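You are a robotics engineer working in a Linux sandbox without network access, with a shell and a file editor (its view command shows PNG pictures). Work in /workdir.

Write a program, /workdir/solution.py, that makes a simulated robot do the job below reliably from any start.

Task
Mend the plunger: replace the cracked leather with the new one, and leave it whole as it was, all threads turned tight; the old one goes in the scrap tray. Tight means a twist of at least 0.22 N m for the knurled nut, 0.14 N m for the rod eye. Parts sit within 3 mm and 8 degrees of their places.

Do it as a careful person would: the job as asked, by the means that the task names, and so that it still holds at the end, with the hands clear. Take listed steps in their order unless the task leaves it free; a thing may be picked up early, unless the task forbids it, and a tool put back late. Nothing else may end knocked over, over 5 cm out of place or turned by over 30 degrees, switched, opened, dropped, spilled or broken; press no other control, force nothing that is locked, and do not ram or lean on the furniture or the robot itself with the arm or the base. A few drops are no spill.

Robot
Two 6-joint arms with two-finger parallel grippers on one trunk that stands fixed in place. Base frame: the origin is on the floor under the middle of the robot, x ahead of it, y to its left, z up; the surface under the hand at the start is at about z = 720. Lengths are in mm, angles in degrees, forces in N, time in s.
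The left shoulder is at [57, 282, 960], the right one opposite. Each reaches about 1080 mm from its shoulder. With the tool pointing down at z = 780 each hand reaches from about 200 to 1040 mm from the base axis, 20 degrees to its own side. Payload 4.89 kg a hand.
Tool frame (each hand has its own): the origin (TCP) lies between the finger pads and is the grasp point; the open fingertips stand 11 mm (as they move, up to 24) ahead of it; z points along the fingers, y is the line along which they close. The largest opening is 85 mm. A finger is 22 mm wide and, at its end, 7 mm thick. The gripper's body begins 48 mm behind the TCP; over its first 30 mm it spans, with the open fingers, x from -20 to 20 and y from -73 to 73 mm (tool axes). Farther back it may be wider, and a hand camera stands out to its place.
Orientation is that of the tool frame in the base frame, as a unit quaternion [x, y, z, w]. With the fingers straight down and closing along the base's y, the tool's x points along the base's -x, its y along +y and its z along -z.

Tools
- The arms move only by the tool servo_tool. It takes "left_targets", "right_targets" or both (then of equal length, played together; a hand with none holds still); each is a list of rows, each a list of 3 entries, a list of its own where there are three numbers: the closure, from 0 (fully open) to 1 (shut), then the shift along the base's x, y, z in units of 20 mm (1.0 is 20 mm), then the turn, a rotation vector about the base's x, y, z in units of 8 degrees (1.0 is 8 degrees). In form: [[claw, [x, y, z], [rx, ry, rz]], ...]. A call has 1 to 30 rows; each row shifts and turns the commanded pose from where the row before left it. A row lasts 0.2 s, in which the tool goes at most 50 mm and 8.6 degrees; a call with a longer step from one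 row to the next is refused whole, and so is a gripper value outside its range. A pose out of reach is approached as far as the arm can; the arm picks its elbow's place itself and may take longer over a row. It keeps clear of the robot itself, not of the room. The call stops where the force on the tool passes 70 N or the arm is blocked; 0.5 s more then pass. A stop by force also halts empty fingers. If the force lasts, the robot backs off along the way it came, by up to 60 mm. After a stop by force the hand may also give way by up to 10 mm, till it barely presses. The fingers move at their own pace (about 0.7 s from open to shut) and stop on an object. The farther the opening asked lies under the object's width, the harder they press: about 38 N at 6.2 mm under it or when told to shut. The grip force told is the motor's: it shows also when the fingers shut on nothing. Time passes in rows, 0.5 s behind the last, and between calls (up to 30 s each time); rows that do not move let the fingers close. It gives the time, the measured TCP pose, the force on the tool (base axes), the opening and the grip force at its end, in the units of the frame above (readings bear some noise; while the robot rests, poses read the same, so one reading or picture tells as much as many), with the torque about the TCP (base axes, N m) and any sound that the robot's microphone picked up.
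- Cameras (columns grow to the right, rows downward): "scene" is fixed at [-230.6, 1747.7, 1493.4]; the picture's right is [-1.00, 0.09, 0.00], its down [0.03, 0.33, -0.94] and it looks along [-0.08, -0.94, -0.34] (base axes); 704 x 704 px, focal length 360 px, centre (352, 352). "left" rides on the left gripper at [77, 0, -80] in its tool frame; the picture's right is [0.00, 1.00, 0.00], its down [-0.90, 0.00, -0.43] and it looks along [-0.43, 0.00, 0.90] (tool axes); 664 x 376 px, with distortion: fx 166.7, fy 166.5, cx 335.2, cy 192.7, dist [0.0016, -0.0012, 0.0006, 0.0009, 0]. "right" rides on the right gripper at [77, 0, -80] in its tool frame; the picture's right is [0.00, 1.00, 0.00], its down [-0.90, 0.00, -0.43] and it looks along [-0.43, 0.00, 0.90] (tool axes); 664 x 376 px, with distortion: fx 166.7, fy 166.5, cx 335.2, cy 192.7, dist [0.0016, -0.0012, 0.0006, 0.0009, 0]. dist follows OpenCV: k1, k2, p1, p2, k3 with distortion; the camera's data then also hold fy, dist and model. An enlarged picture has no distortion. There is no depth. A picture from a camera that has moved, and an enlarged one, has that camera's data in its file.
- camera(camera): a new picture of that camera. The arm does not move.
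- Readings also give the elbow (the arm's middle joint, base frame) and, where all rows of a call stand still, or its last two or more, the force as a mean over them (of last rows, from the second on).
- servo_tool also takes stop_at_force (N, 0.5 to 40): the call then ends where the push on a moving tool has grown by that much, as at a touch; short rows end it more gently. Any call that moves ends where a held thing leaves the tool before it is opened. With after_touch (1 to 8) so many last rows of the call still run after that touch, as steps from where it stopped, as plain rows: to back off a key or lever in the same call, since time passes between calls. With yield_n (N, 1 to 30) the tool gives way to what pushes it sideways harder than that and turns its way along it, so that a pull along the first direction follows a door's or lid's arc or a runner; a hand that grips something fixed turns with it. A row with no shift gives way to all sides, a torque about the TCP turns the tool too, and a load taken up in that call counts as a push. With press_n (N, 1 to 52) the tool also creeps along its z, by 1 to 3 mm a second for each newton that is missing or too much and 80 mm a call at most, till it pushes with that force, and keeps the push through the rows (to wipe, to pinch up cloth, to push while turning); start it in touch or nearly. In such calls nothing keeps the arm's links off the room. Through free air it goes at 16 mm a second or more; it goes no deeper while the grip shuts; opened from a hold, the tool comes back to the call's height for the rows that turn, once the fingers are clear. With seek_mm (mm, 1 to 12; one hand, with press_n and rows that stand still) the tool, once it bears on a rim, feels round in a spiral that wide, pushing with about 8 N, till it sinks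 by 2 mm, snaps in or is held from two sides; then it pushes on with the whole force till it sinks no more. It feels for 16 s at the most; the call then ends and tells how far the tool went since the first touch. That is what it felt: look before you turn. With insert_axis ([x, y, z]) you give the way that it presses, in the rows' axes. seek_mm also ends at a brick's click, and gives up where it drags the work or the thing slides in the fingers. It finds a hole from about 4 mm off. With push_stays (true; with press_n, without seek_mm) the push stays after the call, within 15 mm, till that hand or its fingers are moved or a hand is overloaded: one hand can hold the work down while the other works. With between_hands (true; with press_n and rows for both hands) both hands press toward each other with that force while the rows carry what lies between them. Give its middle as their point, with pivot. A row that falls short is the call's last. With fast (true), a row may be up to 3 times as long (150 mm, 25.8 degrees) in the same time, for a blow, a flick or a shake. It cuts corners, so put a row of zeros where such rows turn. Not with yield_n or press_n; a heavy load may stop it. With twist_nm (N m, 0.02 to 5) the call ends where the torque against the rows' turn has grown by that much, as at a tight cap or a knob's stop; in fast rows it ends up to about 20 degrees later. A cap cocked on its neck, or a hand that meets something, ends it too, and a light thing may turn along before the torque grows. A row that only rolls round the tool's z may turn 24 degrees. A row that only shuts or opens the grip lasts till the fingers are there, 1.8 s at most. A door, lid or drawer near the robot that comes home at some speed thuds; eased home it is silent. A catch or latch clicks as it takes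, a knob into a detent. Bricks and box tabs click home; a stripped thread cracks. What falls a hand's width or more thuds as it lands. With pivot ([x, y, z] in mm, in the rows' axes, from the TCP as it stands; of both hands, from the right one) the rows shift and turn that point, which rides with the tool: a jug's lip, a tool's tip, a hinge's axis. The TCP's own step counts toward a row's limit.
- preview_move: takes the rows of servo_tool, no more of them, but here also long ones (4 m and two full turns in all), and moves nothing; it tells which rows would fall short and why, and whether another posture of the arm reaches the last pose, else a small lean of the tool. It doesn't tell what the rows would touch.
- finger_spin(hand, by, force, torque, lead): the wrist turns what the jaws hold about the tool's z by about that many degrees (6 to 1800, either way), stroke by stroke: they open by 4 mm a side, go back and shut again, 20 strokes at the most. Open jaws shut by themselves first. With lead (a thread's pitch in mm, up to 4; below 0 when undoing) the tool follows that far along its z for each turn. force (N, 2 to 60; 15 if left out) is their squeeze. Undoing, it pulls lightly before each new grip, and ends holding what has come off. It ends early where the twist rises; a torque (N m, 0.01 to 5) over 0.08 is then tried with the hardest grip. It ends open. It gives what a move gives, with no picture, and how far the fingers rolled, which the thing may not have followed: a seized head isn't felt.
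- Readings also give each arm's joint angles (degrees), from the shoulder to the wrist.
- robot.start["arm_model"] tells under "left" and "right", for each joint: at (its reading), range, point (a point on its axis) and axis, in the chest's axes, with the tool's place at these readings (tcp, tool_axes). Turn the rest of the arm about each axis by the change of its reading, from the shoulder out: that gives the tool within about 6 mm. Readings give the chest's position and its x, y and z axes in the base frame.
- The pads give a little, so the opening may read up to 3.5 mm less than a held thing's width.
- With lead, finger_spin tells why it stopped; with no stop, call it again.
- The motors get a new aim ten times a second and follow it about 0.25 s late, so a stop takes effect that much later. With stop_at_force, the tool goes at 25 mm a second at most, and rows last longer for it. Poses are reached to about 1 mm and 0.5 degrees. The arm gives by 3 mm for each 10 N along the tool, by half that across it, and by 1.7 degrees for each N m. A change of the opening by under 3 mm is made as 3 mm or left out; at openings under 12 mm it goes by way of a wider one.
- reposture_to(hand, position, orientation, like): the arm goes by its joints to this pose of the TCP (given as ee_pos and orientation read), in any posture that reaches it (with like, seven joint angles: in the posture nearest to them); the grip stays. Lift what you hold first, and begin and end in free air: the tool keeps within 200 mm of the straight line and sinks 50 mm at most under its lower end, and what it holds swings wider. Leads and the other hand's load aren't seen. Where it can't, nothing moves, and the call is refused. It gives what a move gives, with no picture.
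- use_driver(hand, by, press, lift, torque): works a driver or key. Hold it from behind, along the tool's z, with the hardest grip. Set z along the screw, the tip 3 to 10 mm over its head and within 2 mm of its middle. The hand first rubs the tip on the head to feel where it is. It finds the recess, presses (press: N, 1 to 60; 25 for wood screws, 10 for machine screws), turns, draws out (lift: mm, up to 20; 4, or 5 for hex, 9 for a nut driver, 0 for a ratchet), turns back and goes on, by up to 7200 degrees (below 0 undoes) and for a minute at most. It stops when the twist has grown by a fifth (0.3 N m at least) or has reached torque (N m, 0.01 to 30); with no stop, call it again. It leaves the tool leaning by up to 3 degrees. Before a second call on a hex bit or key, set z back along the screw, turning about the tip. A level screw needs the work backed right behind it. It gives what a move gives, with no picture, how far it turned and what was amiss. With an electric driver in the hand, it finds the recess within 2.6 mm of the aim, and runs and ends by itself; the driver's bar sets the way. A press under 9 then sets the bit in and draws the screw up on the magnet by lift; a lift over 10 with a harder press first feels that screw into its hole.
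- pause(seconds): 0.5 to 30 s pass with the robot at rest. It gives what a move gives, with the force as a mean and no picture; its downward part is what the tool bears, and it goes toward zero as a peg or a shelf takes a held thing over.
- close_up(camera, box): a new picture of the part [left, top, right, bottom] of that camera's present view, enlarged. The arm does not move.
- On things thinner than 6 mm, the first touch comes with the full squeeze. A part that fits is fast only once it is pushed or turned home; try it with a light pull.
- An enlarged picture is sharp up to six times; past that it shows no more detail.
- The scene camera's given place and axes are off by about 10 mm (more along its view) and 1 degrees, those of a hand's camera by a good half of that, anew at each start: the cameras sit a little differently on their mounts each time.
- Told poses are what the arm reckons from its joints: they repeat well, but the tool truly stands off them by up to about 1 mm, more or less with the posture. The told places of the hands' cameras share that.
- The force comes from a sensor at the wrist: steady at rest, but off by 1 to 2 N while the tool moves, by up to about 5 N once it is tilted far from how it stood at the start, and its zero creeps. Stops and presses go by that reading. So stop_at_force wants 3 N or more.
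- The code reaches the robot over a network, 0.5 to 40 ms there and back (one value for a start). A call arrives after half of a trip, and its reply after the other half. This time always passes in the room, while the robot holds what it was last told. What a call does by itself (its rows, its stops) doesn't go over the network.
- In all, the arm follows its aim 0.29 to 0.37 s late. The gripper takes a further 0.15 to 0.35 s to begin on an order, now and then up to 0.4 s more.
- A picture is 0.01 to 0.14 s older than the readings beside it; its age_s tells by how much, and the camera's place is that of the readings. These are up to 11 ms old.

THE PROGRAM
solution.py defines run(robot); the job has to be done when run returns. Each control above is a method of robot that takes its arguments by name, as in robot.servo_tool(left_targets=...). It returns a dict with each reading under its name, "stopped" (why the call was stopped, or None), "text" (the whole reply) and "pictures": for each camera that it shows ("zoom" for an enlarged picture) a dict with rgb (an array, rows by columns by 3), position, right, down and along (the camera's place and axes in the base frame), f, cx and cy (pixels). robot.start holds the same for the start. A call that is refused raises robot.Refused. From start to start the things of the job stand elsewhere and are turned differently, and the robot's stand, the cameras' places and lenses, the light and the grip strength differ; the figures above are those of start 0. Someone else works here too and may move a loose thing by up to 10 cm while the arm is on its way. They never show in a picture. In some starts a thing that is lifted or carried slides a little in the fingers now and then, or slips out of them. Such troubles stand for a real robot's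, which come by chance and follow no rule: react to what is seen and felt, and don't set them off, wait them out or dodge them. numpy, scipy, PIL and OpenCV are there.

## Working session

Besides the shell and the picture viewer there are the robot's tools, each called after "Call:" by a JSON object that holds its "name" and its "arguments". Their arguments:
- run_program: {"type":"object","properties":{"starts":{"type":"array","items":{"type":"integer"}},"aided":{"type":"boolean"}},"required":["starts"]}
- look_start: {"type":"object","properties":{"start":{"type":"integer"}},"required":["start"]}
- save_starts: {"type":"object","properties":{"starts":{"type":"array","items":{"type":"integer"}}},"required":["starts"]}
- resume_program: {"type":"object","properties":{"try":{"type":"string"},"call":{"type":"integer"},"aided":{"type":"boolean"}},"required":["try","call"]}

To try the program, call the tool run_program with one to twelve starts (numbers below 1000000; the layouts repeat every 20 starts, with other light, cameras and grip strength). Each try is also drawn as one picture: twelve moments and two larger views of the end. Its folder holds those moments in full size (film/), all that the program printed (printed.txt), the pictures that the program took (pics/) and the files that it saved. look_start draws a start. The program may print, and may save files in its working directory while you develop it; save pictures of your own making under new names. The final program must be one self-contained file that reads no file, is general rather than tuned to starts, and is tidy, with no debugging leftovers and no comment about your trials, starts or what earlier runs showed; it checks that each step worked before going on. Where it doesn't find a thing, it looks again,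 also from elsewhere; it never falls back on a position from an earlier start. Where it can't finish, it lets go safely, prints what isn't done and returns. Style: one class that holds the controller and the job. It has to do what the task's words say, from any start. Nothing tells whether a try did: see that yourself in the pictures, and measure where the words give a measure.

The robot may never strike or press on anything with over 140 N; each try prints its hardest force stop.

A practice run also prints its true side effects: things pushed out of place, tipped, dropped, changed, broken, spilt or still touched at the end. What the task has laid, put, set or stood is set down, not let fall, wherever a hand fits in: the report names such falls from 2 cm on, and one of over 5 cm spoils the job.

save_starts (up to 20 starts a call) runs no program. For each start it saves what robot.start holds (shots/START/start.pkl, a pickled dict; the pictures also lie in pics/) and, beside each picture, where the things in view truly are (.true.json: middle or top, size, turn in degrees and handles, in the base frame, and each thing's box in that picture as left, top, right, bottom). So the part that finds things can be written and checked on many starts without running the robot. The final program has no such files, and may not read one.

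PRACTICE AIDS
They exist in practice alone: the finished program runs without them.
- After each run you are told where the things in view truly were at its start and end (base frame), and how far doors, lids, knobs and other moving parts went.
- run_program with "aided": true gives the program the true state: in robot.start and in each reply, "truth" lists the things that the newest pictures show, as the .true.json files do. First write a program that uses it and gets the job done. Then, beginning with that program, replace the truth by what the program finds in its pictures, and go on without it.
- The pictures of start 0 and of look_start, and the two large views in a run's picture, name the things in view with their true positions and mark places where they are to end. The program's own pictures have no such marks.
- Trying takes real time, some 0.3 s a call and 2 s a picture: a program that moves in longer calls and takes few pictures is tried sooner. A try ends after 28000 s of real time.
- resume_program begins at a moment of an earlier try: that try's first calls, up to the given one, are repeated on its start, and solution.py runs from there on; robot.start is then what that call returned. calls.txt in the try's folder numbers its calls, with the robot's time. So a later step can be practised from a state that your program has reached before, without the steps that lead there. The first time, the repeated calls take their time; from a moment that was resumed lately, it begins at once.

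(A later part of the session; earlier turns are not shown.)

```bash
cd /workdir && sed -n 280,542p dev/p3_job.py
```

```text
        """Whether a place is over the stand's base or the tray."""
        thing = self.things.get(name)
        return thing is not None and np.all(np.abs((place - thing.place) @ thing.axes)[:2] < thing.kind.skin.max(0)[:2])

    def resting(self, name, spot, ways):
        """A thing at a spot in each of these attitudes, on whatever may be under it there."""
        floors = [self.bench]
        if KINDS[name].seat:
            floors = [self.bench + 24 * self.lies_on(STAND, spot) + 4 * self.lies_on(TRAY, spot)]
        if name == NEW or self.board is not None and apart(spot, self.board) < 70:
            floors.append(self.bench + BOARD_HEIGHT)
        return [laid(name, axes, np.r_[spot[:2], floor]) for floor in floors for axes in ways]

    def others(self, name):
        return [thing for thing in self.things.values() if thing.name != name]

    def match(self, views, guess, reach):
        """Fit a guess to the views and tell how well it suits them."""
        others = self.others(guess.name)
        if self.around_rod(guess):
            share = fit(views, [guess], ON_ROD, reach, others) * self.around_rod(guess, 5.0)
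        else:
            share = fit(views, [guess], SLIDING, reach, others)
            if guess.kind.seat and 0.25 < share < GOOD_FIT:
                leaning = body(guess.name, guess.place, guess.axes)
                better = fit(views, [leaning], LOOSE, 4, others) - 0.15
                if better > share and lowest(leaning) > self.bench - 4:
                    guess.place, guess.axes, share = leaning.place, leaning.axes, better
        return share * (colour_match(views[-1], guess, others, self.arm.wood) > 0.02)

    def best_guess(self, guesses, reach, earlier=()):
        """Photograph the place of some guesses and give the one that suits it, if any does."""
        view = self.close_up(guesses, reach + 4)
        if view is None:
            return None
        views = [*earlier, self.masked(view)]
        for guess in guesses:
            guess.view, guess.score = view, self.match(views, guess, reach) - 0.06 * (slant(guess.axes) > 12)
        best = max(guesses, key=lambda guess: guess.score)
        return best if best.score > FAIR_FIT else None

    @staticmethod
    def attitudes(name):
        """The ways in which a thing may have come to rest."""
        part = KINDS[name]
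        ways = [turn(UP, yaw) for yaw in range(0, part.period or 1, 20)]
        return ways + [turn(UP, yaw) @ fallen for fallen, period in part.fallen for yaw in range(0, period or 1, 24)]

    def see_again(self, name):
        """Look for a thing at its last place, or anywhere along the rod, from where the hand is."""
        known, part = self.things.get(name), KINDS[name]
        if known and self.around_rod(known, 70):
            self.check_stand()
            heights = np.arange(part.seat, KINDS[STAND].height, THREAD_TURNS * part.pitch or 12)
            ways = [turn(UP, heading(known.axes[:, 0]) + yaw) for yaw in range(0, part.period or 1, 30)]
            stand = self.things[STAND].place
            found = self.best_guess([body(name, stand + UP * z, axes) for z in heights for axes in ways], 7)
            return found if found and found.score > SOUND_FIT else None
        if known and lowest(known) < self.bench + 40:
            found = self.best_guess(self.resting(name, middle(known), [squared(known.axes)]), 10)
            if found and found.score > GOOD_FIT and apart(middle(found), middle(known)) < 6:
                return found
        return None

    def search(self, name, ruled_out=()):
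        """Look for a thing by its colour on the bench in view, first near its last place; give the best match."""
        view, best = self.overview(), None
        plane = grid(*SPACE_RANGES[:2], [self.bench + min(KINDS[name].height / 2, 20)])[:, :, 0]
        bench = cv2.morphologyEx(np.uint8(self.empty[:, :, 0]), cv2.MORPH_CLOSE, np.ones((9, 9)))
        odds = np.kron(bench, np.ones((5, 5))) * seen_from_above(view, plane)
        if name in self.things:
            odds /= 1 + (apart(plane, self.things[name].place) / 200) ** 2
        for place in ruled_out:
            odds[apart(plane, place) < 30] = 0
        for spot in islice(coloured_spots(view, name, self.arm.wood, plane, odds, self.others(name)), 4):
            found = self.best_guess(self.resting(name, spot, self.attitudes(name)), 20)
            if found and (best is None or found.score > best.score):
                best = found
            if best and best.score > GOOD_FIT:
                break
        return best

    def confirm(self, found):
        """Look at a newly found part from near by, as one picture can deceive."""
        if not found.kind.seat:
            return found
        aside = 90 if apart(self.pose(), found.place) < 150 else 0
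        if not self.look_at(middle(found), 60, 240, off_multiple(self.pose()[3] + aside, 180)):
            return None
        self.overview()
        guesses = self.resting(found.name, middle(found), [found.axes, *self.attitudes(found.name)])
        return self.best_guess(guesses, 12, [found.view])

    def adopt(self, found):
        """Take a thing's place as known. What is on the rod goes with the stand."""
        if found.name == STAND and STAND in self.things:
            group = self.plunger()
            return move_rigidly(group, found.place - group[0].place, found.axes @ group[0].axes.T)
        if self.around_rod(found):
            seat = self.things[STAND].place + UP * found.kind.seat
            found.place = seat if found.place[2] < seat[2] + 4 else np.r_[seat[:2], found.place[2]]
            found.axes = turn(UP, heading(found.axes[:, 0]))
        on_board = found.name == NEW and abs(lowest(found) - self.bench - BOARD_HEIGHT) < 3
        if on_board and (self.board is None or apart(found.place, self.board) > 55):
            self.board = np.r_[found.place[:2], self.bench + BOARD_HEIGHT]
        self.things[found.name] = found

    def plunger(self):
        held = self.hold and self.things[self.hold.name]
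        return [self.things[STAND]] + [thing for thing in self.things.values() if self.around_rod(thing) and thing is not held]

    def viewpoints(self, name):
        """Bring the camera to one view after another: of a thing's last place, then of the whole bench."""
        known, views = self.things.get(name), []
        if known and self.around_rod(known, 70):
            target = self.things[STAND].place + 95 * UP
            views += [(target, 42, 250, bearing) for bearing in (0, 100, -100)]
        if known:
            target = np.r_[known.place[:2], self.bench]
            views += [(target, 60, 260, 0), (target, 70, 440, 0), (target, 60, 300, 120), (target, 60, 300, -120)]
        else:
            yield
        views += [(np.array([x, y, self.bench]), 70, 440, 0) for y in (0, -280, 280) for x in (720, 520)]
        for view in views:
            if self.look_at(*view):
                yield

    def find(self, name):
        """Look for a thing till it is seen, with the other hand too."""
        found = name in self.things and not self.around_rod(self.things[name], 70) and self.see_again(name)
        if found:
            return self.adopt(found)
        for arm in sorted(self.arms, key=lambda arm: arm is not self.arm):
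            if arm is not self.arm and STAND in self.things:
                self.use(arm)
            ruled_out = []
            for _ in self.viewpoints(name):
                found = self.see_again(name)
                if not found and (seen := self.search(name, ruled_out)):
                    ruled_out.append(middle(seen))
                    found = self.confirm(seen)
                if found:
                    return self.adopt(found)
        raise RuntimeError(f"the {name} is nowhere to be seen")

    def calibrate(self):
        """Find the plunger's place and the camera's seat on the hand together, from several sides."""
        group, views = self.plunger(), []
        for view in ((68, 330, 0), (60, 240, 110), (85, 260, -110), (42, 250, 0)):
            if self.look_at(group[0].place + 95 * UP, *view):
                self.overview()
                views.append(self.masked(self.close_up(group, 20)))
        for reach in (20, 3):
            share = fit(views, group, np.diag([20, 20, 10, 0, 0, 0.1]), reach, mount_play=MOUNT_PLAY)
        if len(views) < 3 or share < FAIR_FIT:
            self.arm.mount[:] = 0
            raise InterruptedError("the plunger could not be measured")
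        if abs(group[0].place[2] - self.bench) < 4:
            move_rigidly(group, UP * (self.bench - group[0].place[2]), np.eye(3))
            fit(views, group, SLIDING, 3, mount_play=MOUNT_PLAY)
        self.bench = group[0].place[2]
        self.arm.rod = body(STAND, group[0].place, group[0].axes)

    def check_stand(self):
        """Make sure that the stand is still where it was measured."""
        found = self.see_again(STAND) or self.search(STAND)
        if found and found.score > GOOD_FIT and apart(found.place, self.things[STAND].place) > 3.5:
            self.adopt(found)
            for arm in self.arms:
                arm.rod = None

    def check_tray(self):
        """See where the tray is now."""
        found = self.see_again(TRAY) or self.search(TRAY)
        if not found:
            raise InterruptedError("the tray is not where it was seen")
        self.adopt(found)

    # ------------------------------------------------------------ choosing grips

    @staticmethod
    def grasp(thing, bearing, tilt):
        """The pose that grips a thing at this bearing and tilt, and the width between the fingers."""
        part, foot, axis = thing.kind, thing.place, thing.axes[:, 2]
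        axes = frames(np.array([0, 0, 0, bearing, tilt]))
        if axis @ axes[:, 2] > 0:
            foot, axis = foot + axis * part.height, -axis
        across, _, along = axis @ axes
        if along > -0.3 or part.period and axis @ thing.axes[:, 2] < 0:
            tips = middle(thing) + 8 * axes[:, 2]
        else:
            aside = 7 * np.clip(2 * across, -1, 1)
            tips = foot + axis * (part.grip + (11 - abs(aside)) * abs(across)) + aside * axes[:, 0]
        tips[2] = max(tips[2], lowest(thing) + 2 + 11 * abs(axes[2, 0]))
        x, y, z = ((surface(thing) - tips) @ axes).T
        between = y[(np.abs(x) < 12) & (z < 1)]
        width = np.ptp(between) if len(between) else 0
        return np.r_[tips - fingertip(width) * axes[:, 2], bearing, tilt], width

    def descent(self, arm, poses, top, width, name):
        """The worst crowding for a hand that comes down from a height to each of these poses."""
        above = np.c_[poses[:, :2], np.broadcast_to(top, len(poses)), poses[:, 3:]]
        return self.crowding(arm, np.vstack([poses, above]), width, width + JAW_PLAY, name).reshape(2, -1).max(0)

    def clear_height(self, place):
        """The height that fingertips or a carried part must keep at a place to be clear of all parts."""
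        near_rod = apart(place, self.things[STAND].place) < 50
        return self.bench + (KINDS[STAND].height + 10 if near_rod else KINDS[EYE].height)

    def destination(self, name, goal):
        """Where the foot of a part first comes to rest."""
        if goal == ROD:
            return self.things[STAND].place + UP * (KINDS[name].seat + THREAD_TURNS * KINDS[name].pitch)
        return self.things[TRAY].place + 4 * UP if goal == TRAY else self.free_spot(name)

    @staticmethod
    def releases(hold, tilt, spot, bearings):
        """Poses that rest a held part squarely on a spot, at about this tilt."""
        axis = frames(np.array([0, 0, 0, 0, tilt])) @ hold.axes[:, 2]
        if abs(axis[1]) < 0.3:
            tilt -= off_multiple(np.degrees(np.arctan2(axis[0], axis[2])), 90)
        axes = frames(np.array([0, 0, 0, 0, tilt]))
        level = body(hold.name, axes @ hold.place, axes @ hold.axes)
        foot = np.r_[middle(level)[:2], lowest(level)]
        return np.array([[*(spot - turn(UP, bearing) @ foot), bearing, tilt] for bearing in bearings])

    def best_release(self, arm, hold, tilt, goal, spot, bearing):
        """The best pose in which to set a held part down, and its cost. One left lying needs room to be stood up."""
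        bearings, screwed = np.arange(-240, 241, 15), goal == ROD and hold.kind.pitch
        if screwed and hold.kind.period:
            ring = heading(frames(np.array([0, 0, 0, 0, tilt])) @ hold.axes[:, 0])
            bearings = self.ring_heading - ring + np.arange(-540, 541, hold.kind.period)
        poses = self.releases(hold, tilt, spot, bearings)
        top = poses[:, 2] + self.clear_height(spot) + 15 - spot[2]
        costs = np.max([self.descent(arm, poses + [0, 0, 3, -turned, 0], top, hold.width, hold.name)
                        for turned in ((0, 90) if screwed else (0,))], axis=0)
        costs += 0.0006 * np.abs(bearings - bearing)
        axes = frames(poses) @ hold.axes[:, 2]
        if abs(axes[0, 2]) < 0.5:
            next_grips = np.array([[*(spot + 30 * UP), heading(axis), 58] for axis in axes])
            costs += np.minimum(self.crowding(arm, next_grips, hold.width, hold.width + JAW_PLAY, hold.name), 1)
        return costs.min(), poses[costs.argmin()]

    @staticmethod
    def grips(thing, screwed):
        """Yield ways to move a part: the moves still to come, bearings, and the tilts to take and to leave it at."""
        part, axis, lean = thing.kind, thing.axes[:, 2], slant(thing.axes)
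        if abs(off_multiple(lean, 180)) < 12:
            bearings = heading(thing.axes[:, 0]) + 90 + np.arange(-540, 541, part.period or 15)
            for tilt in TILTS[:1 if screwed else 7]:
                overturned = part.sided and lean > 90
                yield overturned * (1 + (tilt == 0)), bearings, tilt, tilt - overturned * 90 * np.sign(tilt)
            return
        for tilt, side, last_lean in product(TILTS, (1, -1), (0, 90, 180)):
            to_come = last_lean // 90 if part.sided else last_lean == 90
            yield to_come, heading(side * axis) + np.array([-360, 0, 360]), tilt, tilt + side * (last_lean - lean)
        for tilt, skew in product(TILTS[:5], (30, 60, 90, 120, 150)):
            yield 1.3 + 0.3 * (skew != 90), heading(axis) + skew + np.arange(-540, 541, 180), tilt, tilt

    def plan(self, name, goal):
        """The best arm and grip with which to take a part to its goal, or None."""
        thing, spot, best = self.things[name], self.destination(name, goal), SimpleNamespace(cost=BLOCKED)
        unscrewing = bool(thing.kind.pitch and self.around_rod(thing))
```

```bash
cd /workdir && cat dev/p1_geometry.py
```

```text
"""Mend the pump plunger: take it apart, change its leather and screw it together again.

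Things are found by their colour and placed by fitting their outlines to enlarged pictures.
A hand's pose is [x, y, z, bearing, tilt]: the fingers always close along a level line, and a
tilt above zero puts the camera on top. Lengths are in mm, angles in degrees.
A step that goes wrong raises InterruptedError and is begun again with a fresh look;
RuntimeError ends the job.
"""
from itertools import chain, islice, product
from types import SimpleNamespace

import cv2
import numpy as np
from scipy.spatial import cKDTree
from scipy.spatial.transform import Rotation

AHEAD, LEFT, UP = np.eye(3)


def turn(axis, degrees):
    """Rotation matrix about a unit axis."""
    return Rotation.from_rotvec(np.multiply(axis, degrees), degrees=True).as_matrix()


def unit(v):
    return v / (np.linalg.norm(v, axis=-1, keepdims=True) + 1e-9)


def apart(a, b):
    """Distance as seen from above."""
    return np.linalg.norm(a[..., :2] - b[..., :2], axis=-1)


def heading(v):
    return np.degrees(np.arctan2(v[1], v[0]))


def slant(axes):
    """How far the z of these axes leans from the vertical."""
    return np.degrees(np.arccos(np.clip(axes[2, 2], -1, 1)))


def squared(axes):
    """These axes stood straight up, or on their head, if they nearly are."""
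    if abs(off_multiple(slant(axes), 180)) > 12:
        return axes
    return turn(UP, heading(axes[:, 0])) @ turn(AHEAD, 180 * (axes[2, 2] < 0))


def off_multiple(value, period):
    """By how much a value lies over the nearest multiple of period."""
    return (value + period / 2) % period - period / 2


def grid(*ranges):
    return np.stack(np.meshgrid(*ranges, indexing="ij"), -1).astype(float)


# ---------------------------------------------------------------- shapes

def lathe(outline, axes=np.eye(3), origin=(0, 0, 0)):
    """A turned piece, from its outline of (radius, height), listed anticlockwise from the foot."""
    outline = np.array(outline, float)
    low = outline[:, 1].min() - 1
    cells = np.round((outline - [0, low]) * 4).astype(np.int32)
    section = cv2.fillPoly(np.zeros(cells.max(0)[::-1] + 5, np.uint8), [cells], 1)
    section = cv2.erode(section, np.ones((3, 3), np.uint8)) > 0

    def ring(r, z, density):
        a = np.linspace(0, 2 * np.pi, int(density * (10 + r)), endpoint=False) + z
        return np.c_[r * np.cos(a), r * np.sin(a), np.full_like(a, z)]

    rims = np.vstack([ring(r, z, 1.6) for r, z in outline if r > 1])
    skin = np.vstack([ring(*point, 1.0) for p, q in zip(outline, outline[1:])
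                      for point in np.linspace(p, q, int(np.linalg.norm(q - p) / 4) + 1, endpoint=False)])
    flanks = np.array([[*point, (q[0] - p[0]) / (q[1] - p[1])]
                       for p, q in zip(outline, outline[1:]) if q[1] - p[1] > 3
                       for point in np.linspace(p, q, int((q[1] - p[1]) / 2) + 2)[1:-1]])

    def edges(eye):
        eye = (eye - origin) @ axes
        r, z, slope = flanks.T
        reach = (r + slope * (eye[2] - z)) / max(np.hypot(*eye[:2]), 1e-6)
        r, z, slope, reach = (np.tile(v[np.abs(reach) < 1], 2) for v in (r, z, slope, reach))
        a = np.arctan2(eye[1], eye[0]) + np.arccos(reach) * np.repeat([1, -1], len(r) // 2)
        sides = np.c_[r * np.cos(a), r * np.sin(a), z]
        along = np.c_[slope * np.cos(a), slope * np.sin(a), np.ones_like(a)]
        return np.vstack([rims, sides]) @ axes.T + origin, unit(np.vstack([np.cross(UP, rims), along])) @ axes.T

    def contains(p):
        p = (p - origin) @ axes
        column = np.minimum(np.hypot(p[..., 0], p[..., 1]) * 4 + 0.5, section.shape[1] - 1)
        row = np.clip((p[..., 2] - low) * 4 + 0.5, 0, section.shape[0] - 1)
        return section[row.astype(int), column.astype(int)]

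    return SimpleNamespace(edges=edges, contains=contains, skin=skin @ axes.T + origin)


def tube(outer, inner, low, high, **frame):
    """A ring with bevelled outer edges."""
    return lathe([(inner, low), (outer - 1, low), (outer, low + 1),
                  (outer, high - 1), (outer - 1, high), (inner, high)], **frame)


def block(length, width, outline):
    """An oblong piece on z = 0, from its outline of (inset, height), listed from the foot inward."""
    half = np.array([length / 2, width / 2])
    outline = np.array(outline, float)
    points, tangents = [], []
    for inset, z in outline:
        for k, side in ((0, -1), (0, 1), (1, -1), (1, 1)):
            run = np.arange(10 - half[k], half[k] - 9, 4.0)
            line = np.full((len(run), 3), z)
            line[:, k], line[:, 1 - k] = run, side * (half[1 - k] - inset)
            points.append(line)
            tangents.append(np.tile(np.eye(3)[k], (len(run), 1)))
    points, tangents = np.vstack(points), np.vstack(tangents)
    face = grid(*(np.linspace(-h, h, 22) for h in half - outline[-1, 0]), outline[-1:, 1]).reshape(-1, 3)

    def contains(p):
        inset = (half - np.abs(p[..., :2])).min(-1)
        top = np.minimum(*(np.interp(inset + step, *outline.T) for step in (-0.3, 0.3)))
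        return (inset > 0.3) & (p[..., 2] < top - 0.3)

    return SimpleNamespace(edges=lambda eye: (points, tangents), contains=contains, skin=np.vstack([points, face]))


def kind(pieces, colour, spread, seat=0.0, grip=2.0, squeeze=85, period=0, pitch=0.0, twist=0.0, sided=False,
         fallen=()):
    """What is known of a thing, with its foot at the origin.

    colour, spread: its tone less that of the bench. seat: its foot's height on the stand.
    grip: the fingertips' height over its foot. squeeze: how far under its width the fingers are sent.
    period: the turn after which it looks the same (0 if round). pitch, twist: of its thread.
    sided: whether its top and foot must not be changed over. fallen: other ways to lie, each with its period.
    """
    skin = np.vstack([piece.skin for piece in pieces])
    height = skin[:, 2].max()
    return SimpleNamespace(
        pieces=pieces, skin=skin, colour=np.array(colour), spread=np.array(spread), height=height,
        size=np.linalg.norm(skin - UP * height / 2, axis=1).max(), seat=seat, grip=grip, squeeze=squeeze,
        period=period, pitch=pitch, twist=twist, sided=sided, fallen=fallen)


EYE, WEIGHT, DISC, NUT, FOLLOWER = "rod eye", "valve weight", "valve disc", "knurled nut", "follower ring"
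OLD, NEW, STAND, TRAY = "cracked leather", "new leather", "plunger stand", "scrap tray"
CUP = [lathe([(7.5, 0), (26, 0), (28.4, 4), (29, 20), (26, 20), (25, 6), (23.5, 4), (7.5, 4)])]
ROD_OUTLINE = [(0, 49), (21.5, 49), (21.5, 55), (6, 55), (6, 102), (5, 103), (5, 151.5), (2.8, 154), (0, 154)]
RING_FALLEN = [(turn(LEFT, 90), 180)]
CUP_FALLEN = [(turn(LEFT, 90), 360), (turn(LEFT, 180), 0)]
EYE_FALLEN = [(turn(LEFT, 102), 360), (turn(AHEAD, 83), 360)]
KINDS = {
    EYE: kind([tube(13, 5.5, 0, 20), tube(17, 7.5, -6, 6, axes=turn(LEFT, 90), origin=34 * UP)],
              (-0.65, -0.27, -0.2), (0.55, 0.13, 0.15),
              seat=142, grip=23, period=180, pitch=1.5, twist=0.14, sided=True, fallen=EYE_FALLEN),
    WEIGHT: kind([tube(16, 6.6, 0, 18)], (-1.7, -0.06, -0.29), (0.5, 0.18, 0.18), seat=115, fallen=RING_FALLEN),
    DISC: kind([tube(22, 6.6, 0, 12)], (-0.65, 0.52, -0.21), (0.6, 0.2, 0.18),
               seat=103, squeeze=3.5, fallen=RING_FALLEN),
    NUT: kind([tube(17.5, 7.7, 0, 14)], (-0.25, -0.1, -0.24), (0.6, 0.11, 0.14),
              seat=89, pitch=2.0, twist=0.22, fallen=RING_FALLEN),
    FOLLOWER: kind([tube(23, 7.5, 0, 30)], (-0.3, 0.03, 0.35), (0.55, 0.12, 0.17),
                   seat=59, grip=17.5, fallen=RING_FALLEN),
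    OLD: kind(CUP, (-1.5, -0.08, -0.25), (0.55, 0.18, 0.18), seat=55, squeeze=9, fallen=CUP_FALLEN),
    NEW: kind(CUP, (-0.45, 0.17, 0.23), (0.4, 0.09, 0.14), seat=55, squeeze=9, sided=True, fallen=CUP_FALLEN),
    STAND: kind([block(110, 130, [(0, 0), (0.01, 21), (3, 24)]), lathe([(0, 24), (17, 24), (15, 46), (0, 46)]),
                 lathe(ROD_OUTLINE)], (-0.45, -0.31, -0.24), (0.5, 0.13, 0.15), period=180),
    TRAY: kind([block(140, 120, [(0, 0), (0.01, 25), (3, 25), (3.01, 4)])], (0.25, -0.22, -0.33), (0.5, 0.12, 0.15),
               period=180),
}


def body(name, place, axes=np.eye(3)):
    return SimpleNamespace(name=name, kind=KINDS[name], place=np.array(place, float), axes=np.array(axes))


def surface(thing):
    return thing.kind.skin @ thing.axes.T + thing.place


def middle(thing):
    return thing.place + thing.axes[:, 2] * thing.kind.height / 2


def lowest(thing):
    return surface(thing)[:, 2].min()


def laid(name, axes, spot):
    """A body that rests with its middle over a spot."""
    thing = body(name, spot, axes)
    thing.place += spot - [*middle(thing)[:2], lowest(thing)]
    return thing


def move_rigidly(group, shift, rotation):
    """Shift some bodies as one, and turn them about the foot of the first."""
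    pivot = group[0].place
    for thing in group:
        thing.place, thing.axes = pivot + shift + rotation @ (thing.place - pivot), rotation @ thing.axes


# ---------------------------------------------------------------- arms

def frames(poses):
    """The tool's axes at these poses."""
    return Rotation.from_euler("ZY", poses[..., 3:5], degrees=True).as_matrix() * [-1, 1, -1]


def fingertip(opening):
    """How far the fingertips stand ahead of the TCP."""
    return np.sqrt(57 ** 2 - max(opening / 2 - 5, 0) ** 2) - 33


def hand_boxes(narrow, wide):
    """Boxes round one half of a hand that opens from narrow to wide: two corners, and the room wanted."""
    tip = fingertip(narrow)
    return [((-11, narrow / 2, tip - 38), (11, wide / 2 + 8, tip), 7),
            ((-14, narrow / 2, -48), (14, wide / 2 + 30, tip - 32), 12),
            ((-20, 0, -78), (20, 73, -48), 12),
            ((-40, 0, -150), (40, 42, -78), 18),
            ((40, 0, -115), (95, 25, -70), 18)]


def box_gaps(points, low, high):
    """For each set of points, the least distance to a box; below zero inside it."""
    out = np.maximum(np.float32(low) - points, points - np.float32(high))
    return (np.linalg.norm(np.maximum(out, 0), axis=-1) + np.minimum(out.max(-1), 0)).min(-1)


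def box_corners(low, high):
    return grid(*zip(low, high)).reshape(-1, 3)


def make_arm(side, start):
    """An arm's chain of joints in the base frame, and its camera's place on the tool."""
    model, picture = start["arm_model"][side], start["pictures"][side]
    chest, chest_axes = np.array(start["chest position"]), np.array(start["chest axes"])
    used = [k for k, (low, high) in enumerate(model["range"]) if high > low]
    tool = Rotation.from_quat(start[side + "_orientation"]).as_matrix()
    camera = make_view(picture, np.zeros(6))
    return SimpleNamespace(
        side=side, at=np.array(model["at"])[used], range=np.array(model["range"])[used],
        points=np.array(model["point"])[used] @ chest_axes + chest, axes=np.array(model["axis"])[used] @ chest_axes,
        tcp=np.array(model["tcp"]) @ chest_axes + chest, tool=tool, claw=0.0, mount=camera.mount, rod=None,
        lens=camera.lens, shape=camera.shape, camera_axes=tool.T @ camera.told_axes,
        camera_place=(camera.told_eye - start[side + "_ee_pos"]) @ tool, wood=None, troubles=[])


def bearing_of(arm, joints):
    """The bearing, with its whole turns, that the first and last joint give a hand that points down."""
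    return heading(arm.tool[:, 1]) - 90 + (np.array(joints)[[0, -1]] - arm.at[[0, -1]]) @ arm.axes[[0, -1], 2]


def postures(arm, poses):
    """For each pose: degrees left to the nearest joint's end, and points from the elbow to the hand."""
    count, goal_axes = len(poses), frames(poses)
    change = np.zeros((count, 6))
    swing = heading((poses[:, :3] - arm.points[0]).T) - heading(arm.tcp - arm.points[0])
    change[:, 0] = swing * arm.axes[0, 2]
    change[:, 5] = (poses[:, 3] - bearing_of(arm, arm.at) - swing) * arm.axes[5, 2]
    for _ in range(12):
        rotation, shift, axes, points = np.tile(np.eye(3), (count, 1, 1)), np.zeros((count, 3)), [], []
        for k in range(6):
            axes.append(rotation @ arm.axes[k])
            points.append(rotation @ arm.points[k] + shift)
            joint = turn(axes[k], change[:, k:k + 1])
            rotation, shift = joint @ rotation, np.einsum("nij,nj->ni", joint, shift - points[k]) + points[k]
        tcp, axes, points = rotation @ arm.tcp + shift, np.stack(axes, 1), np.stack(points, 1)
        twist = Rotation.from_matrix(goal_axes @ (rotation @ arm.tool).transpose(0, 2, 1)).as_rotvec()
        miss = np.c_[poses[:, :3] - tcp, 200 * twist]
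        slopes = np.concatenate([np.cross(axes, tcp[:, None] - points), 200 * axes], axis=2)
        step = np.linalg.solve(slopes @ slopes.transpose(0, 2, 1) + 30 * np.eye(6), slopes @ miss[..., None])
        change += np.clip(np.degrees(step[..., 0]), -20, 20)
    spare = np.minimum(arm.at + change - arm.range[:, 0], arm.range[:, 1] - arm.at - change)
    spare[:, 2] -= 12
    spare = np.where(np.linalg.norm(miss, axis=1) < 1, spare.min(1), -1)
    wrist = tcp + goal_axes[:, :, 2] * ((arm.points[4] - arm.tcp) @ arm.tool[:, 2])
    bends = [points[:, 2], points[:, 3], points[:, 4], wrist, points[:, 5]]
    links = [np.linspace(p, q, n, axis=1)[:, 1:] for p, q, n in zip(bends, bends[1:], (9, 4, 3, 3))]
    return spare, np.concatenate(links, axis=1)
```

```bash
cd /workdir && cat dev/p2_vision.py; cat solution.py; cat dev/build.py
```

```text
# ---------------------------------------------------------------- pictures

SLIDING = np.diag([8.0, 8, 0, 0, 0, 0.2])
ON_ROD = np.diag([0.4, 0.4, 6, 0.003, 0.003, 0.2])
LOOSE = np.diag([8.0, 8, 4, 0.15, 0.15, 0.2])
MOUNT_PLAY = (6, 6, 6, 0.012, 0.012, 0.012)


def make_view(picture, mount):
    """A picture without distortion; mount is the camera's shift and turn from where it is told to be."""
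    lens = np.array([[picture["f"], 0, picture["cx"]], [0, picture.get("fy", picture["f"]), picture["cy"]], [0, 0, 1.0]])
    rgb = picture["rgb"].astype(np.float32)
    if picture.get("dist") is not None:
        maps = cv2.initUndistortRectifyMap(lens, np.array(picture["dist"], float), None, lens, rgb.shape[1::-1], cv2.CV_32F)
        rgb = cv2.remap(rgb, *maps, cv2.INTER_LINEAR, borderMode=cv2.BORDER_REPLICATE)
    log = cv2.GaussianBlur(np.log(rgb + 12), (0, 0), 0.8)
    axes = np.column_stack([picture["right"], picture["down"], picture["along"]])
    return SimpleNamespace(
        log=log, tone=np.dstack([log.mean(2), log[..., 0] - log[..., 1], log[..., 1] - log[..., 2]]),
        hidden=np.zeros(rgb.shape[:2], np.uint8), shape=rgb.shape[:2], lens=lens, mount=mount,
        told_axes=Rotation.from_matrix(axes).as_matrix(), told_eye=np.array(picture["position"], float))


def camera_pose(view):
    return (view.told_eye + view.told_axes @ view.mount[:3],
            view.told_axes @ Rotation.from_rotvec(view.mount[3:]).as_matrix())


def project(view, points):
    eye, axes = camera_pose(view)
    seen = (points - eye) @ axes @ view.lens.T
    return np.clip(np.where(seen[..., 2:] > 1, seen[..., :2] / np.maximum(seen[..., 2:], 1), -1e4), -1e4, 1e4)


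def pixels_per_mm(view, place):
    eye, axes = camera_pose(view)
    return view.lens[0, 0] / max((place - eye) @ axes[:, 2], 20)


def sample(image, pixels):
    """The image's values at a table of pixels."""
    pixels = pixels.astype(np.float32)
    return cv2.remap(image, pixels[..., 0], pixels[..., 1], cv2.INTER_LINEAR, borderMode=cv2.BORDER_REPLICATE)


def hide(view, points):
    """Mark what lies behind the hull of these points."""
    cv2.fillConvexPoly(view.hidden, cv2.convexHull(project(view, points).astype(np.int32)), 1)


def shown(view, pixels):
    """Which pixels lie in the picture and not behind the hand."""
    inner = np.clip(pixels, 3, np.array(view.shape[::-1]) - 5)
    return np.all(inner == pixels, axis=-1) & (view.hidden[inner[..., 1].astype(int), inner[..., 0].astype(int)] == 0)


def seen_from_above(view, points):
    eye = camera_pose(view)[0]
    return eye[2] - points[..., 2] > 0.6 * apart(points, eye) + 40


def in_sight(view, points, things):
    free = shown(view, project(view, points))
    rays = unit(camera_pose(view)[0] - points)
    for thing in things:
        way = middle(thing) - points
        near = free & (np.linalg.norm(np.cross(way, rays), axis=1) < thing.kind.size)
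        steps = points[near, None] + rays[near, None] * np.geomspace(0.8, 130, 36)[:, None]
        steps = (steps - thing.place) @ thing.axes
        free[near] = ~np.any([piece.contains(steps) for piece in thing.kind.pieces], axis=(0, 2))
    return free


def visible_edges(view, group, others):
    """Points on the rims and outlines of some bodies that the view shows, and the edges' directions."""
    eye, points, tangents = camera_pose(view)[0], [], []
    for thing in group:
        for piece in thing.kind.pieces:
            rim, along = piece.edges((eye - thing.place) @ thing.axes)
            points.append(rim @ thing.axes.T + thing.place)
            tangents.append(along @ thing.axes.T)
    points, tangents = np.vstack(points), np.vstack(tangents)
    free = in_sight(view, points, [*group, *others])
    return points[free], tangents[free]


def best_shift(view, scale, pixels, normals, reach):
    """The shift in pixels, of up to reach mm, at which an outline lies best on the picture's edges."""
    shrink = min(1.0, 1.0 / scale)
    small = cv2.resize(view.log, None, fx=shrink, fy=shrink, interpolation=cv2.INTER_AREA)
    small = cv2.GaussianBlur(small, (0, 0), 0.7)
    gx, gy = (cv2.Sobel(small, cv2.CV_32F, *way, scale=1 / 8) for way in ((1, 0), (0, 1)))
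    strength = (gx * gx + gy * gy).sum(2) + 0.07 ** 2
    field = np.dstack([(gx * gx - gy * gy).sum(2), 2 * (gx * gy).sum(2)]) / strength[..., None]
    span = np.arange(-np.ceil(reach * scale * shrink), np.ceil(reach * scale * shrink) + 1)
    shifts = grid(span, span).reshape(-1, 2)
    met = sample(field, (pixels + 0.5) * shrink - 0.5 + shifts[:, None])
    doubled = np.c_[normals[:, 0] ** 2 - normals[:, 1] ** 2, 2 * normals[:, 0] * normals[:, 1]]
    return shifts[np.argmax((met * doubled).sum((1, 2)))] / shrink


def nearest_edges(view, pixels, normals, reach):
    """For each point, how far along its normal the likeliest edge lies, and how clear it is."""
    steps = np.linspace(-1.5 * reach - 2, 1.5 * reach + 2, 41)
    pitch = steps[1] - steps[0]
    line = pixels[:, None] + normals[:, None] * steps[:, None]
    aside = normals[:, None, ::-1] * [1.5, -1.5]
    profile = sum(sample(view.log, line + k * aside) for k in (-1, 0, 1)) / 3
    rise = np.linalg.norm(profile[:, 2:] - profile[:, :-2], axis=2) / (2 * pitch)
    left, mid, right = rise[:, :-2], rise[:, 1:-1], rise[:, 2:]
    offset = steps[2:-2] + pitch * 0.5 * (left - right) / np.minimum(left - 2 * mid + right, -1e-9)
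    clear = np.where((mid > left) & (mid >= right), mid ** 2 / (mid ** 2 + 0.04 ** 2), 0)
    best = np.argmax(np.sqrt(clear * mid) * np.exp(-0.5 * (steps[2:-2] / reach) ** 2), axis=1)
    rows = np.arange(len(best))
    clear = clear[rows, best]
    return np.where(clear > 0, offset[rows, best], 0), clear


def fit(views, group, freedom, reach, others=(), mount_play=np.zeros(6)):
    """Move some bodies as one till their edges lie on those of the pictures; give the share that do.

    The share is never more than that in the last picture.
    freedom: columns of (shift, turn) that they may make, each as long as is likely.
    mount_play: the same for the camera on its mount, which is then corrected in place.
    """
    basis = np.zeros((12, freedom.shape[1] + 6))
    basis[:6, :-6], basis[6:, -6:] = freedom, np.diag(mount_play)
    moved, lead = np.zeros(basis.shape[1]), group[0]
    for step, radius in enumerate((2.0, 2.0, 1.5, 1.0, 0.7, 0.5, 0.4, 0.4)):
        if step in (0, 1, 4):
            outlines = [visible_edges(view, group, others) for view in views]
            inward = np.linalg.inv(lead.axes).T
            outlines = [((points - lead.place) @ inward, along @ inward) for points, along in outlines]
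        rows, misses, weights, hits = [], [], [], []
        for view, (points, along) in zip(views, outlines):
            if len(points) < 30:
                continue
            points, scale = points @ lead.axes.T + lead.place, pixels_per_mm(view, middle(lead))
            pixels = project(view, points)
            normals = unit(project(view, points + 0.1 * along @ lead.axes.T) - pixels)[:, ::-1] * [1, -1]
            shift = best_shift(view, scale, pixels, normals, reach) if step == 0 else np.zeros(2)
            offset, clear = nearest_edges(view, pixels + shift, normals, max(radius * scale, 1.2))
            eye, axes = camera_pose(view)
            seen = (points - eye) @ axes
            slope = np.c_[normals, -(normals * seen[:, :2]).sum(1) / seen[:, 2]] * view.lens[0, 0] / seen[:, 2:]
            pull = slope @ axes.T
            rows.append(np.c_[pull, np.cross(points - lead.place, pull), -slope, np.cross(slope, seen)] / scale)
            misses.append((offset + normals @ shift) / scale)
            weights.append(clear)
            hits.append(clear * np.exp(-0.5 * (offset / max(0.4 * scale, 1.0)) ** 2))
        if not rows:
            return 0.0
        rows, misses, clear = np.vstack(rows) @ basis, np.concatenate(misses), np.concatenate(weights)
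        weights = clear
        for _ in range(5):
            change = np.linalg.solve(rows.T @ (rows * weights[:, None]) + np.eye(len(moved)),
                                     rows.T @ (misses * weights) - moved)
            weights = clear / (1 + ((misses - rows @ change) / (0.5 * radius)) ** 2)
        moved += change
        change = basis @ change
        move_rigidly(group, change[:3], Rotation.from_rotvec(change[3:6]).as_matrix())
        views[0].mount += change[6:]
    return float(min(np.concatenate(hits).mean(), hits[-1].mean()))


def likeness(tones, name):
    """How well these tones, less the bench's, suit a thing: from 0 to 1."""
    return np.exp(-0.5 * (((tones - KINDS[name].colour) / KINDS[name].spread) ** 2).sum(-1))


def colour_match(view, thing, others, wood):
    """How well the picture's colour suits a thing where it should show, be it in shade or glare."""
    points = surface(thing)
    points = points[in_sight(view, points, [thing, *others])]
    if len(points) < 20:
        return 0.0
    pixels = project(view, points)
    pixels += 0.1 * (pixels.mean(0) - pixels)
    tone = np.median(sample(view.tone, pixels[None])[0], axis=0) - wood
    tone[0] = (tone[0] + thing.kind.colour[0]) / 2
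    return float(likeness(tone, thing.name))


def wood_tone(view, bench):
    """The tone of the bench top in a picture from above."""
    pixels = project(view, bench)
    tones = sample(view.tone, pixels)[shown(view, pixels) & (np.abs(bench[..., 1]) < 400)]
    warm = (np.abs(tones[:, 1] - 0.33) < 0.2) & (np.abs(tones[:, 2] - 0.5) < 0.24)
    return np.median(tones[warm] if warm.sum() > 50 else view.tone.reshape(-1, 3), axis=0)


def bare_wood(view, wood):
    """1 where a picture shows a patch of wood, else 0. Paper in the shade has its hue, but is darker."""
    tone = cv2.blur(view.tone, (5, 5)) - wood
    like = np.all(np.abs(tone - [0, 0, 0.02]) < [0.8, 0.14, 0.19], axis=2) & (tone @ [1, 3, 1.5] > -0.42)
    return cv2.morphologyEx(like.astype(np.uint8), cv2.MORPH_OPEN, np.ones((9, 9), np.uint8))


def coloured_spots(view, name, wood, plane, odds, others):
    """Yield the likeliest places of a thing in a level grid of points, by a patch of its colour and size.

    odds: how likely each point is beforehand. others: known things, whose colour counts for little.
    """
    pitch, pixels = plane[1, 0, 0] - plane[0, 0, 0], project(view, plane)
    tones = sample(view.tone, pixels) - wood
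    unlike_wood = 1 - np.exp(-0.5 * ((tones / [1.0, 0.06, 0.09]) ** 2).sum(-1))
    like = likeness(tones, name) * unlike_wood * shown(view, pixels)
    known = SimpleNamespace(**{**vars(view), "hidden": view.hidden.copy()})
    for thing in others:
        for piece in thing.kind.pieces:
            hide(known, 1.08 * piece.skin @ thing.axes.T + thing.place)
    like *= np.where(shown(known, pixels), 1, 0.2)
    radius = min(KINDS[name].size, 60) / pitch
    score = (cv2.GaussianBlur(like, (0, 0), 0.6 * radius) - cv2.GaussianBlur(like, (0, 0), 1.8 * radius)) * odds
    while score.max() > 0.005:
        spot = plane.reshape(-1, 3)[score.argmax()]
        score[apart(plane, spot) < 2 * radius * pitch] = 0
        yield spot
import numpy as np
def run(robot):
    claw = 1 - 48.6 / 85
    def show(tag, r):
        print(tag, r["t"], r["right_ee_pos"], r["right_ft_force"], r["right_opening"], r["right_finger_force"], [(t["centre"], t["tilt"]) for t in r.get("truth") or [] if t["name"] in ("new leather", "plunger stand")], (r["stopped"] or "")[:40]); return r
    def send(tag, path, **k):
        return show(tag, robot.servo_tool(right_targets=[[claw, (np.array(s) / 20).tolist(), [0, 0, 0]] for s in path], **k))
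    z0 = show("start", robot.start)["right_ee_pos"][2]
    send("down", [[0, 0, -3]] + [[0, 0, 0]])
    for radius in (1, 2, 3):
        a = np.radians(np.arange(0, 361, 30)); c = radius * np.c_[np.cos(a), np.sin(a), 0 * a]
        r = send("circle %s" % radius, np.diff(np.vstack([[0, 0, 0], c, [0, 0, 0]]), axis=0))
        if r["right_ee_pos"][2] < z0 - 1.5: break
    send("sink", [[0, 0, -3]] * 14, stop_at_force=3.5)
import sys
src = ''.join(open(f'/workdir/dev/{f}.py').read() for f in ('p1_geometry', 'p2_vision', 'p3_job'))
open('/workdir/dev/core.py', 'w').write(src)
for extra in sys.argv[1:]:
    src += '\n\n' + open(f'/workdir/dev/{extra}.py').read()
open('/workdir/solution.py', 'w').write(src)
compile(src, 'solution.py', 'exec')
print(len(src.splitlines()), 'lines')
```

```bash
cd /workdir && for d in runs/021* runs/022* runs/023*; do echo $d; cat $d/printed.txt | cut -c1-250; done; cat dev/hooks.py
```

```text
runs/021_start159
start 688.7 [646.2, -122.9, 829.0] [1.7, 1.5, 0.6] 53.2 [([651.0, -120.0, 815.0], 0), ([650.0, -120.0, 797.0], 0)] stopped in row 26 (right hand): the forc
down 689.7 [645.9, -123.2, 828.9] [1.7, 2.2, 6.3] 53.2 [([650.0, -120.0, 815.0], 0), ([650.0, -120.0, 797.0], 0)] 
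circle 1 693.2 [646.0, -123.5, 826.1] [1.0, 1.4, 0.4] 58.0 [([650.0, -121.0, 813.0], 0), ([650.0, -120.0, 797.0], 0)] 
sink 696.1 [646.2, -123.2, 798.3] [1.5, 1.0, 1.2] 58.0 [([650.0, -121.0, 785.0], 0), ([650.0, -120.0, 797.0], 0)] stopped in row 12 (right hand): the forc
runs/022_start159
start 688.7 [646.2, -122.9, 829.0] [1.7, 1.5, 0.6] 53.2 18.0 [([651.0, -120.0, 815.0], 0), ([650.0, -120.0, 797.0], 0)] stopped in row 26 (right hand): the forc
down 689.7 [645.9, -123.2, 828.9] [1.7, 2.2, 6.3] 53.2 19.1 [([650.0, -120.0, 815.0], 0), ([650.0, -120.0, 797.0], 0)] 
circle 1 693.2 [646.0, -123.5, 826.1] [1.0, 1.4, 0.4] 58.0 35.1 [([650.0, -121.0, 813.0], 0), ([650.0, -120.0, 797.0], 0)] 
sink 696.1 [646.2, -123.2, 798.3] [1.5, 1.0, 1.2] 58.0 34.7 [([650.0, -121.0, 785.0], 0), ([650.0, -120.0, 797.0], 0)] stopped in row 12 (right hand): the forc
runs/023_start157
start 473.9 [651.6, -25.4, 829.4] [2.0, 0.8, 0.8] 52.8 18.5 [([650.0, -19.0, 815.0], 1), ([650.0, -20.0, 797.0], 0)] stopped in row 3 (right hand): the force
down 475.0 [651.6, -25.4, 829.3] [0.6, 0.6, 7.0] 52.8 19.7 [([650.0, -19.0, 815.0], 1), ([650.0, -20.0, 797.0], 0)] 
circle 1 478.5 [651.9, -25.8, 829.3] [0.1, 0.9, 7.2] 52.8 19.3 [([650.0, -19.0, 815.0], 1), ([650.0, -20.0, 797.0], 0)] 
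circle 2 482.0 [651.5, -25.7, 826.4] [1.2, 0.4, -0.5] 52.4 19.0 [([650.0, -19.0, 812.0], 1), ([650.0, -20.0, 797.0], 0)] 
sink 484.9 [651.5, -25.7, 799.1] [1.6, 0.5, -0.4] 52.4 18.7 [([650.0, -20.0, 785.0], 0), ([650.0, -20.0, 797.0], 0)] stopped in row 11 (right hand): the forc
import sys as _sys, time as _time, traceback as _tb
from PIL import Image as _Image
_fit = fit
_LOG = open("log.txt", "w", buffering=1)
_JOB = None
def _f(v, n=1): return np.round(np.array(v, float), n).tolist()
def log(*a): print("%6.1f" % (_JOB.state.get("t", 0) if _JOB else 0), *a, file=_LOG)
def _overlay(view, group, others, name):
    im = np.clip(np.exp(view.log) - 12, 0, 255).astype(np.uint8)
    try:
        for x, y in project(view, visible_edges(view, group, others)[0]).round().astype(int): im[y, x] = (0, 255, 255)
    except Exception: pass
    im[view.hidden > 0] //= 2
    _Image.fromarray(im).save(name, quality=85)
def fit(views, group, freedom, reach, others=(), mount_play=np.zeros(6)):
    was = group[0].place.copy()
    r = _fit(views, group, freedom, reach, others, mount_play)
    who = _sys._getframe(1).f_code.co_name
    if who != "match":
        log("  fit", who, group[0].name, round(r, 2), "moved", _f(group[0].place - was), _JOB.err(group[0]), _f(views[0].mount, 4) if who == "calibrate" else "")
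        for k, v in enumerate(views): _JOB.n += 1; _overlay(v, group, others, "ov_%03d_%s_%s.jpg" % (_JOB.n, who, group[0].name.split()[-1]))
    return r
class Dev(PlungerJob):
    n = 0; truth = {}; last = None
    def __init__(self, robot):
        global _JOB
        self.state = robot.start; _JOB = self
        super().__init__(robot)
        for name in ("camera", "close_up"):
            def wrap(call):
                def f(**kw):
                    r = call(**kw); self.keep(r); return r
                return f
            try: setattr(robot, name, wrap(getattr(robot, name)))
            except Exception as e: log("no wrap", e)
    def keep(self, r):
        for t in r.get("truth") or []:
            old, where = self.truth.get(t["name"]), lambda t: np.array(t.get("centre") or t.get("top") or [0, 0, 0])
            if old and t["name"] in (*KINDS, "scrap tin") and t["name"] != self.last and np.linalg.norm(where(t) - where(old)) > 4:
                log("TRUTH MOVED", t["name"], _f(where(old)), "->", _f(where(t)), "tilt", t.get("tilt"))
            if old and t["name"] in (NUT, STAND) and t["name"] != self.last and t["name"] != (self.hold and self.hold.name) and abs(off_multiple(t.get("yaw", 0) - old.get("yaw", 0), 360)) > 1.5:
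                log("TRUTH TURNED", t["name"], old.get("yaw"), "->", t.get("yaw"))
            self.truth[t["name"]] = t
        self.last = self.hold and self.hold.name
    def err(self, thing):
        t = self.truth.get(thing.name)
        if not t or "centre" not in t: return "at %s" % _f(thing.place)
        return "err %s slant %.1f/%s" % (_f(middle(thing) - t["centre"]), slant(thing.axes), t.get("tilt"))
    def send(self, steps, **options):
        who = [_sys._getframe(k).f_code.co_name for k in (2, 1)]; held = self.hold and self.hold.name
        try: return super().send(steps, **options)
        finally:
            self.keep(self.state); s = self.state
            log("    %s>%s" % tuple(who), self.arm.side[0], len(steps), _f(np.sum(steps, 0)), "->", _f(self.pose()), "F", _f(self.load()[:3]), "M", _f(self.load()[3:], 2),
                "op", s[self.arm.side + "_opening"], s[self.arm.side + "_finger_force"], *(["H", self.err(self.things[held]), "yaw", self.truth.get(held, {}).get("yaw")] if held else []), (s["stopped"] or "")[:90], *[v for k, v in s.items() if "sound" in k and v])
    def match(self, views, guess, reach):
        r = super().match(views, guess, reach)
        others = [t for n, t in self.things.items() if n != guess.name]
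        self.tried.append((r, guess, views[-1], others, colour_match(views[-1], guess, others, self.arm.wood)))
        return r
    def best_guess(self, guesses, reach, earlier=()):
        self.tried = []; t0 = _time.process_time()
        r = super().best_guess(guesses, reach, earlier)
        if self.tried:
            s, g, v, o, c = max(self.tried, key=lambda x: x[0]); self.n += 1
            log("  guess", g.name, "#%d" % self.n, "n", len(self.tried), "score", _f(sorted([x[0] for x in self.tried])[::-1][:3], 2), "colour %.2f" % c, self.err(g), "OK" if r else "REJECTED", "cpu %.1f" % (_time.process_time() - t0))
            _overlay(v, [g], o, "ov_%03d_guess_%s.jpg" % (self.n, g.name.split()[-1]))
        else: log("  guess", guesses[0].name, "not in view")
        return r
    def plan(self, name, goal):
        t0 = _time.process_time(); p = super().plan(name, goal)
        log("PLAN", name, goal, p and (p.arm.side, _f([p.cost, p.bearing, p.tilt, p.end], 2)), "cpu %.1f" % (_time.process_time() - t0))
        return p
    def let_go(self):
        log("TROUBLE", _sys.exc_info()[1], [(n, t.get("centre"), t.get("tilt")) for n, t in self.truth.items() if n in str(_sys.exc_info()[1])]); return super().let_go()
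    def release(self):
        thing = self.things[self.hold.name]; super().release(); log("RELEASED", thing.name, self.err(thing))
def run(robot):
    job = Dev(robot)
    try: job.mend()
    except Exception: _tb.print_exc(file=_sys.stdout)
    log("END")
```

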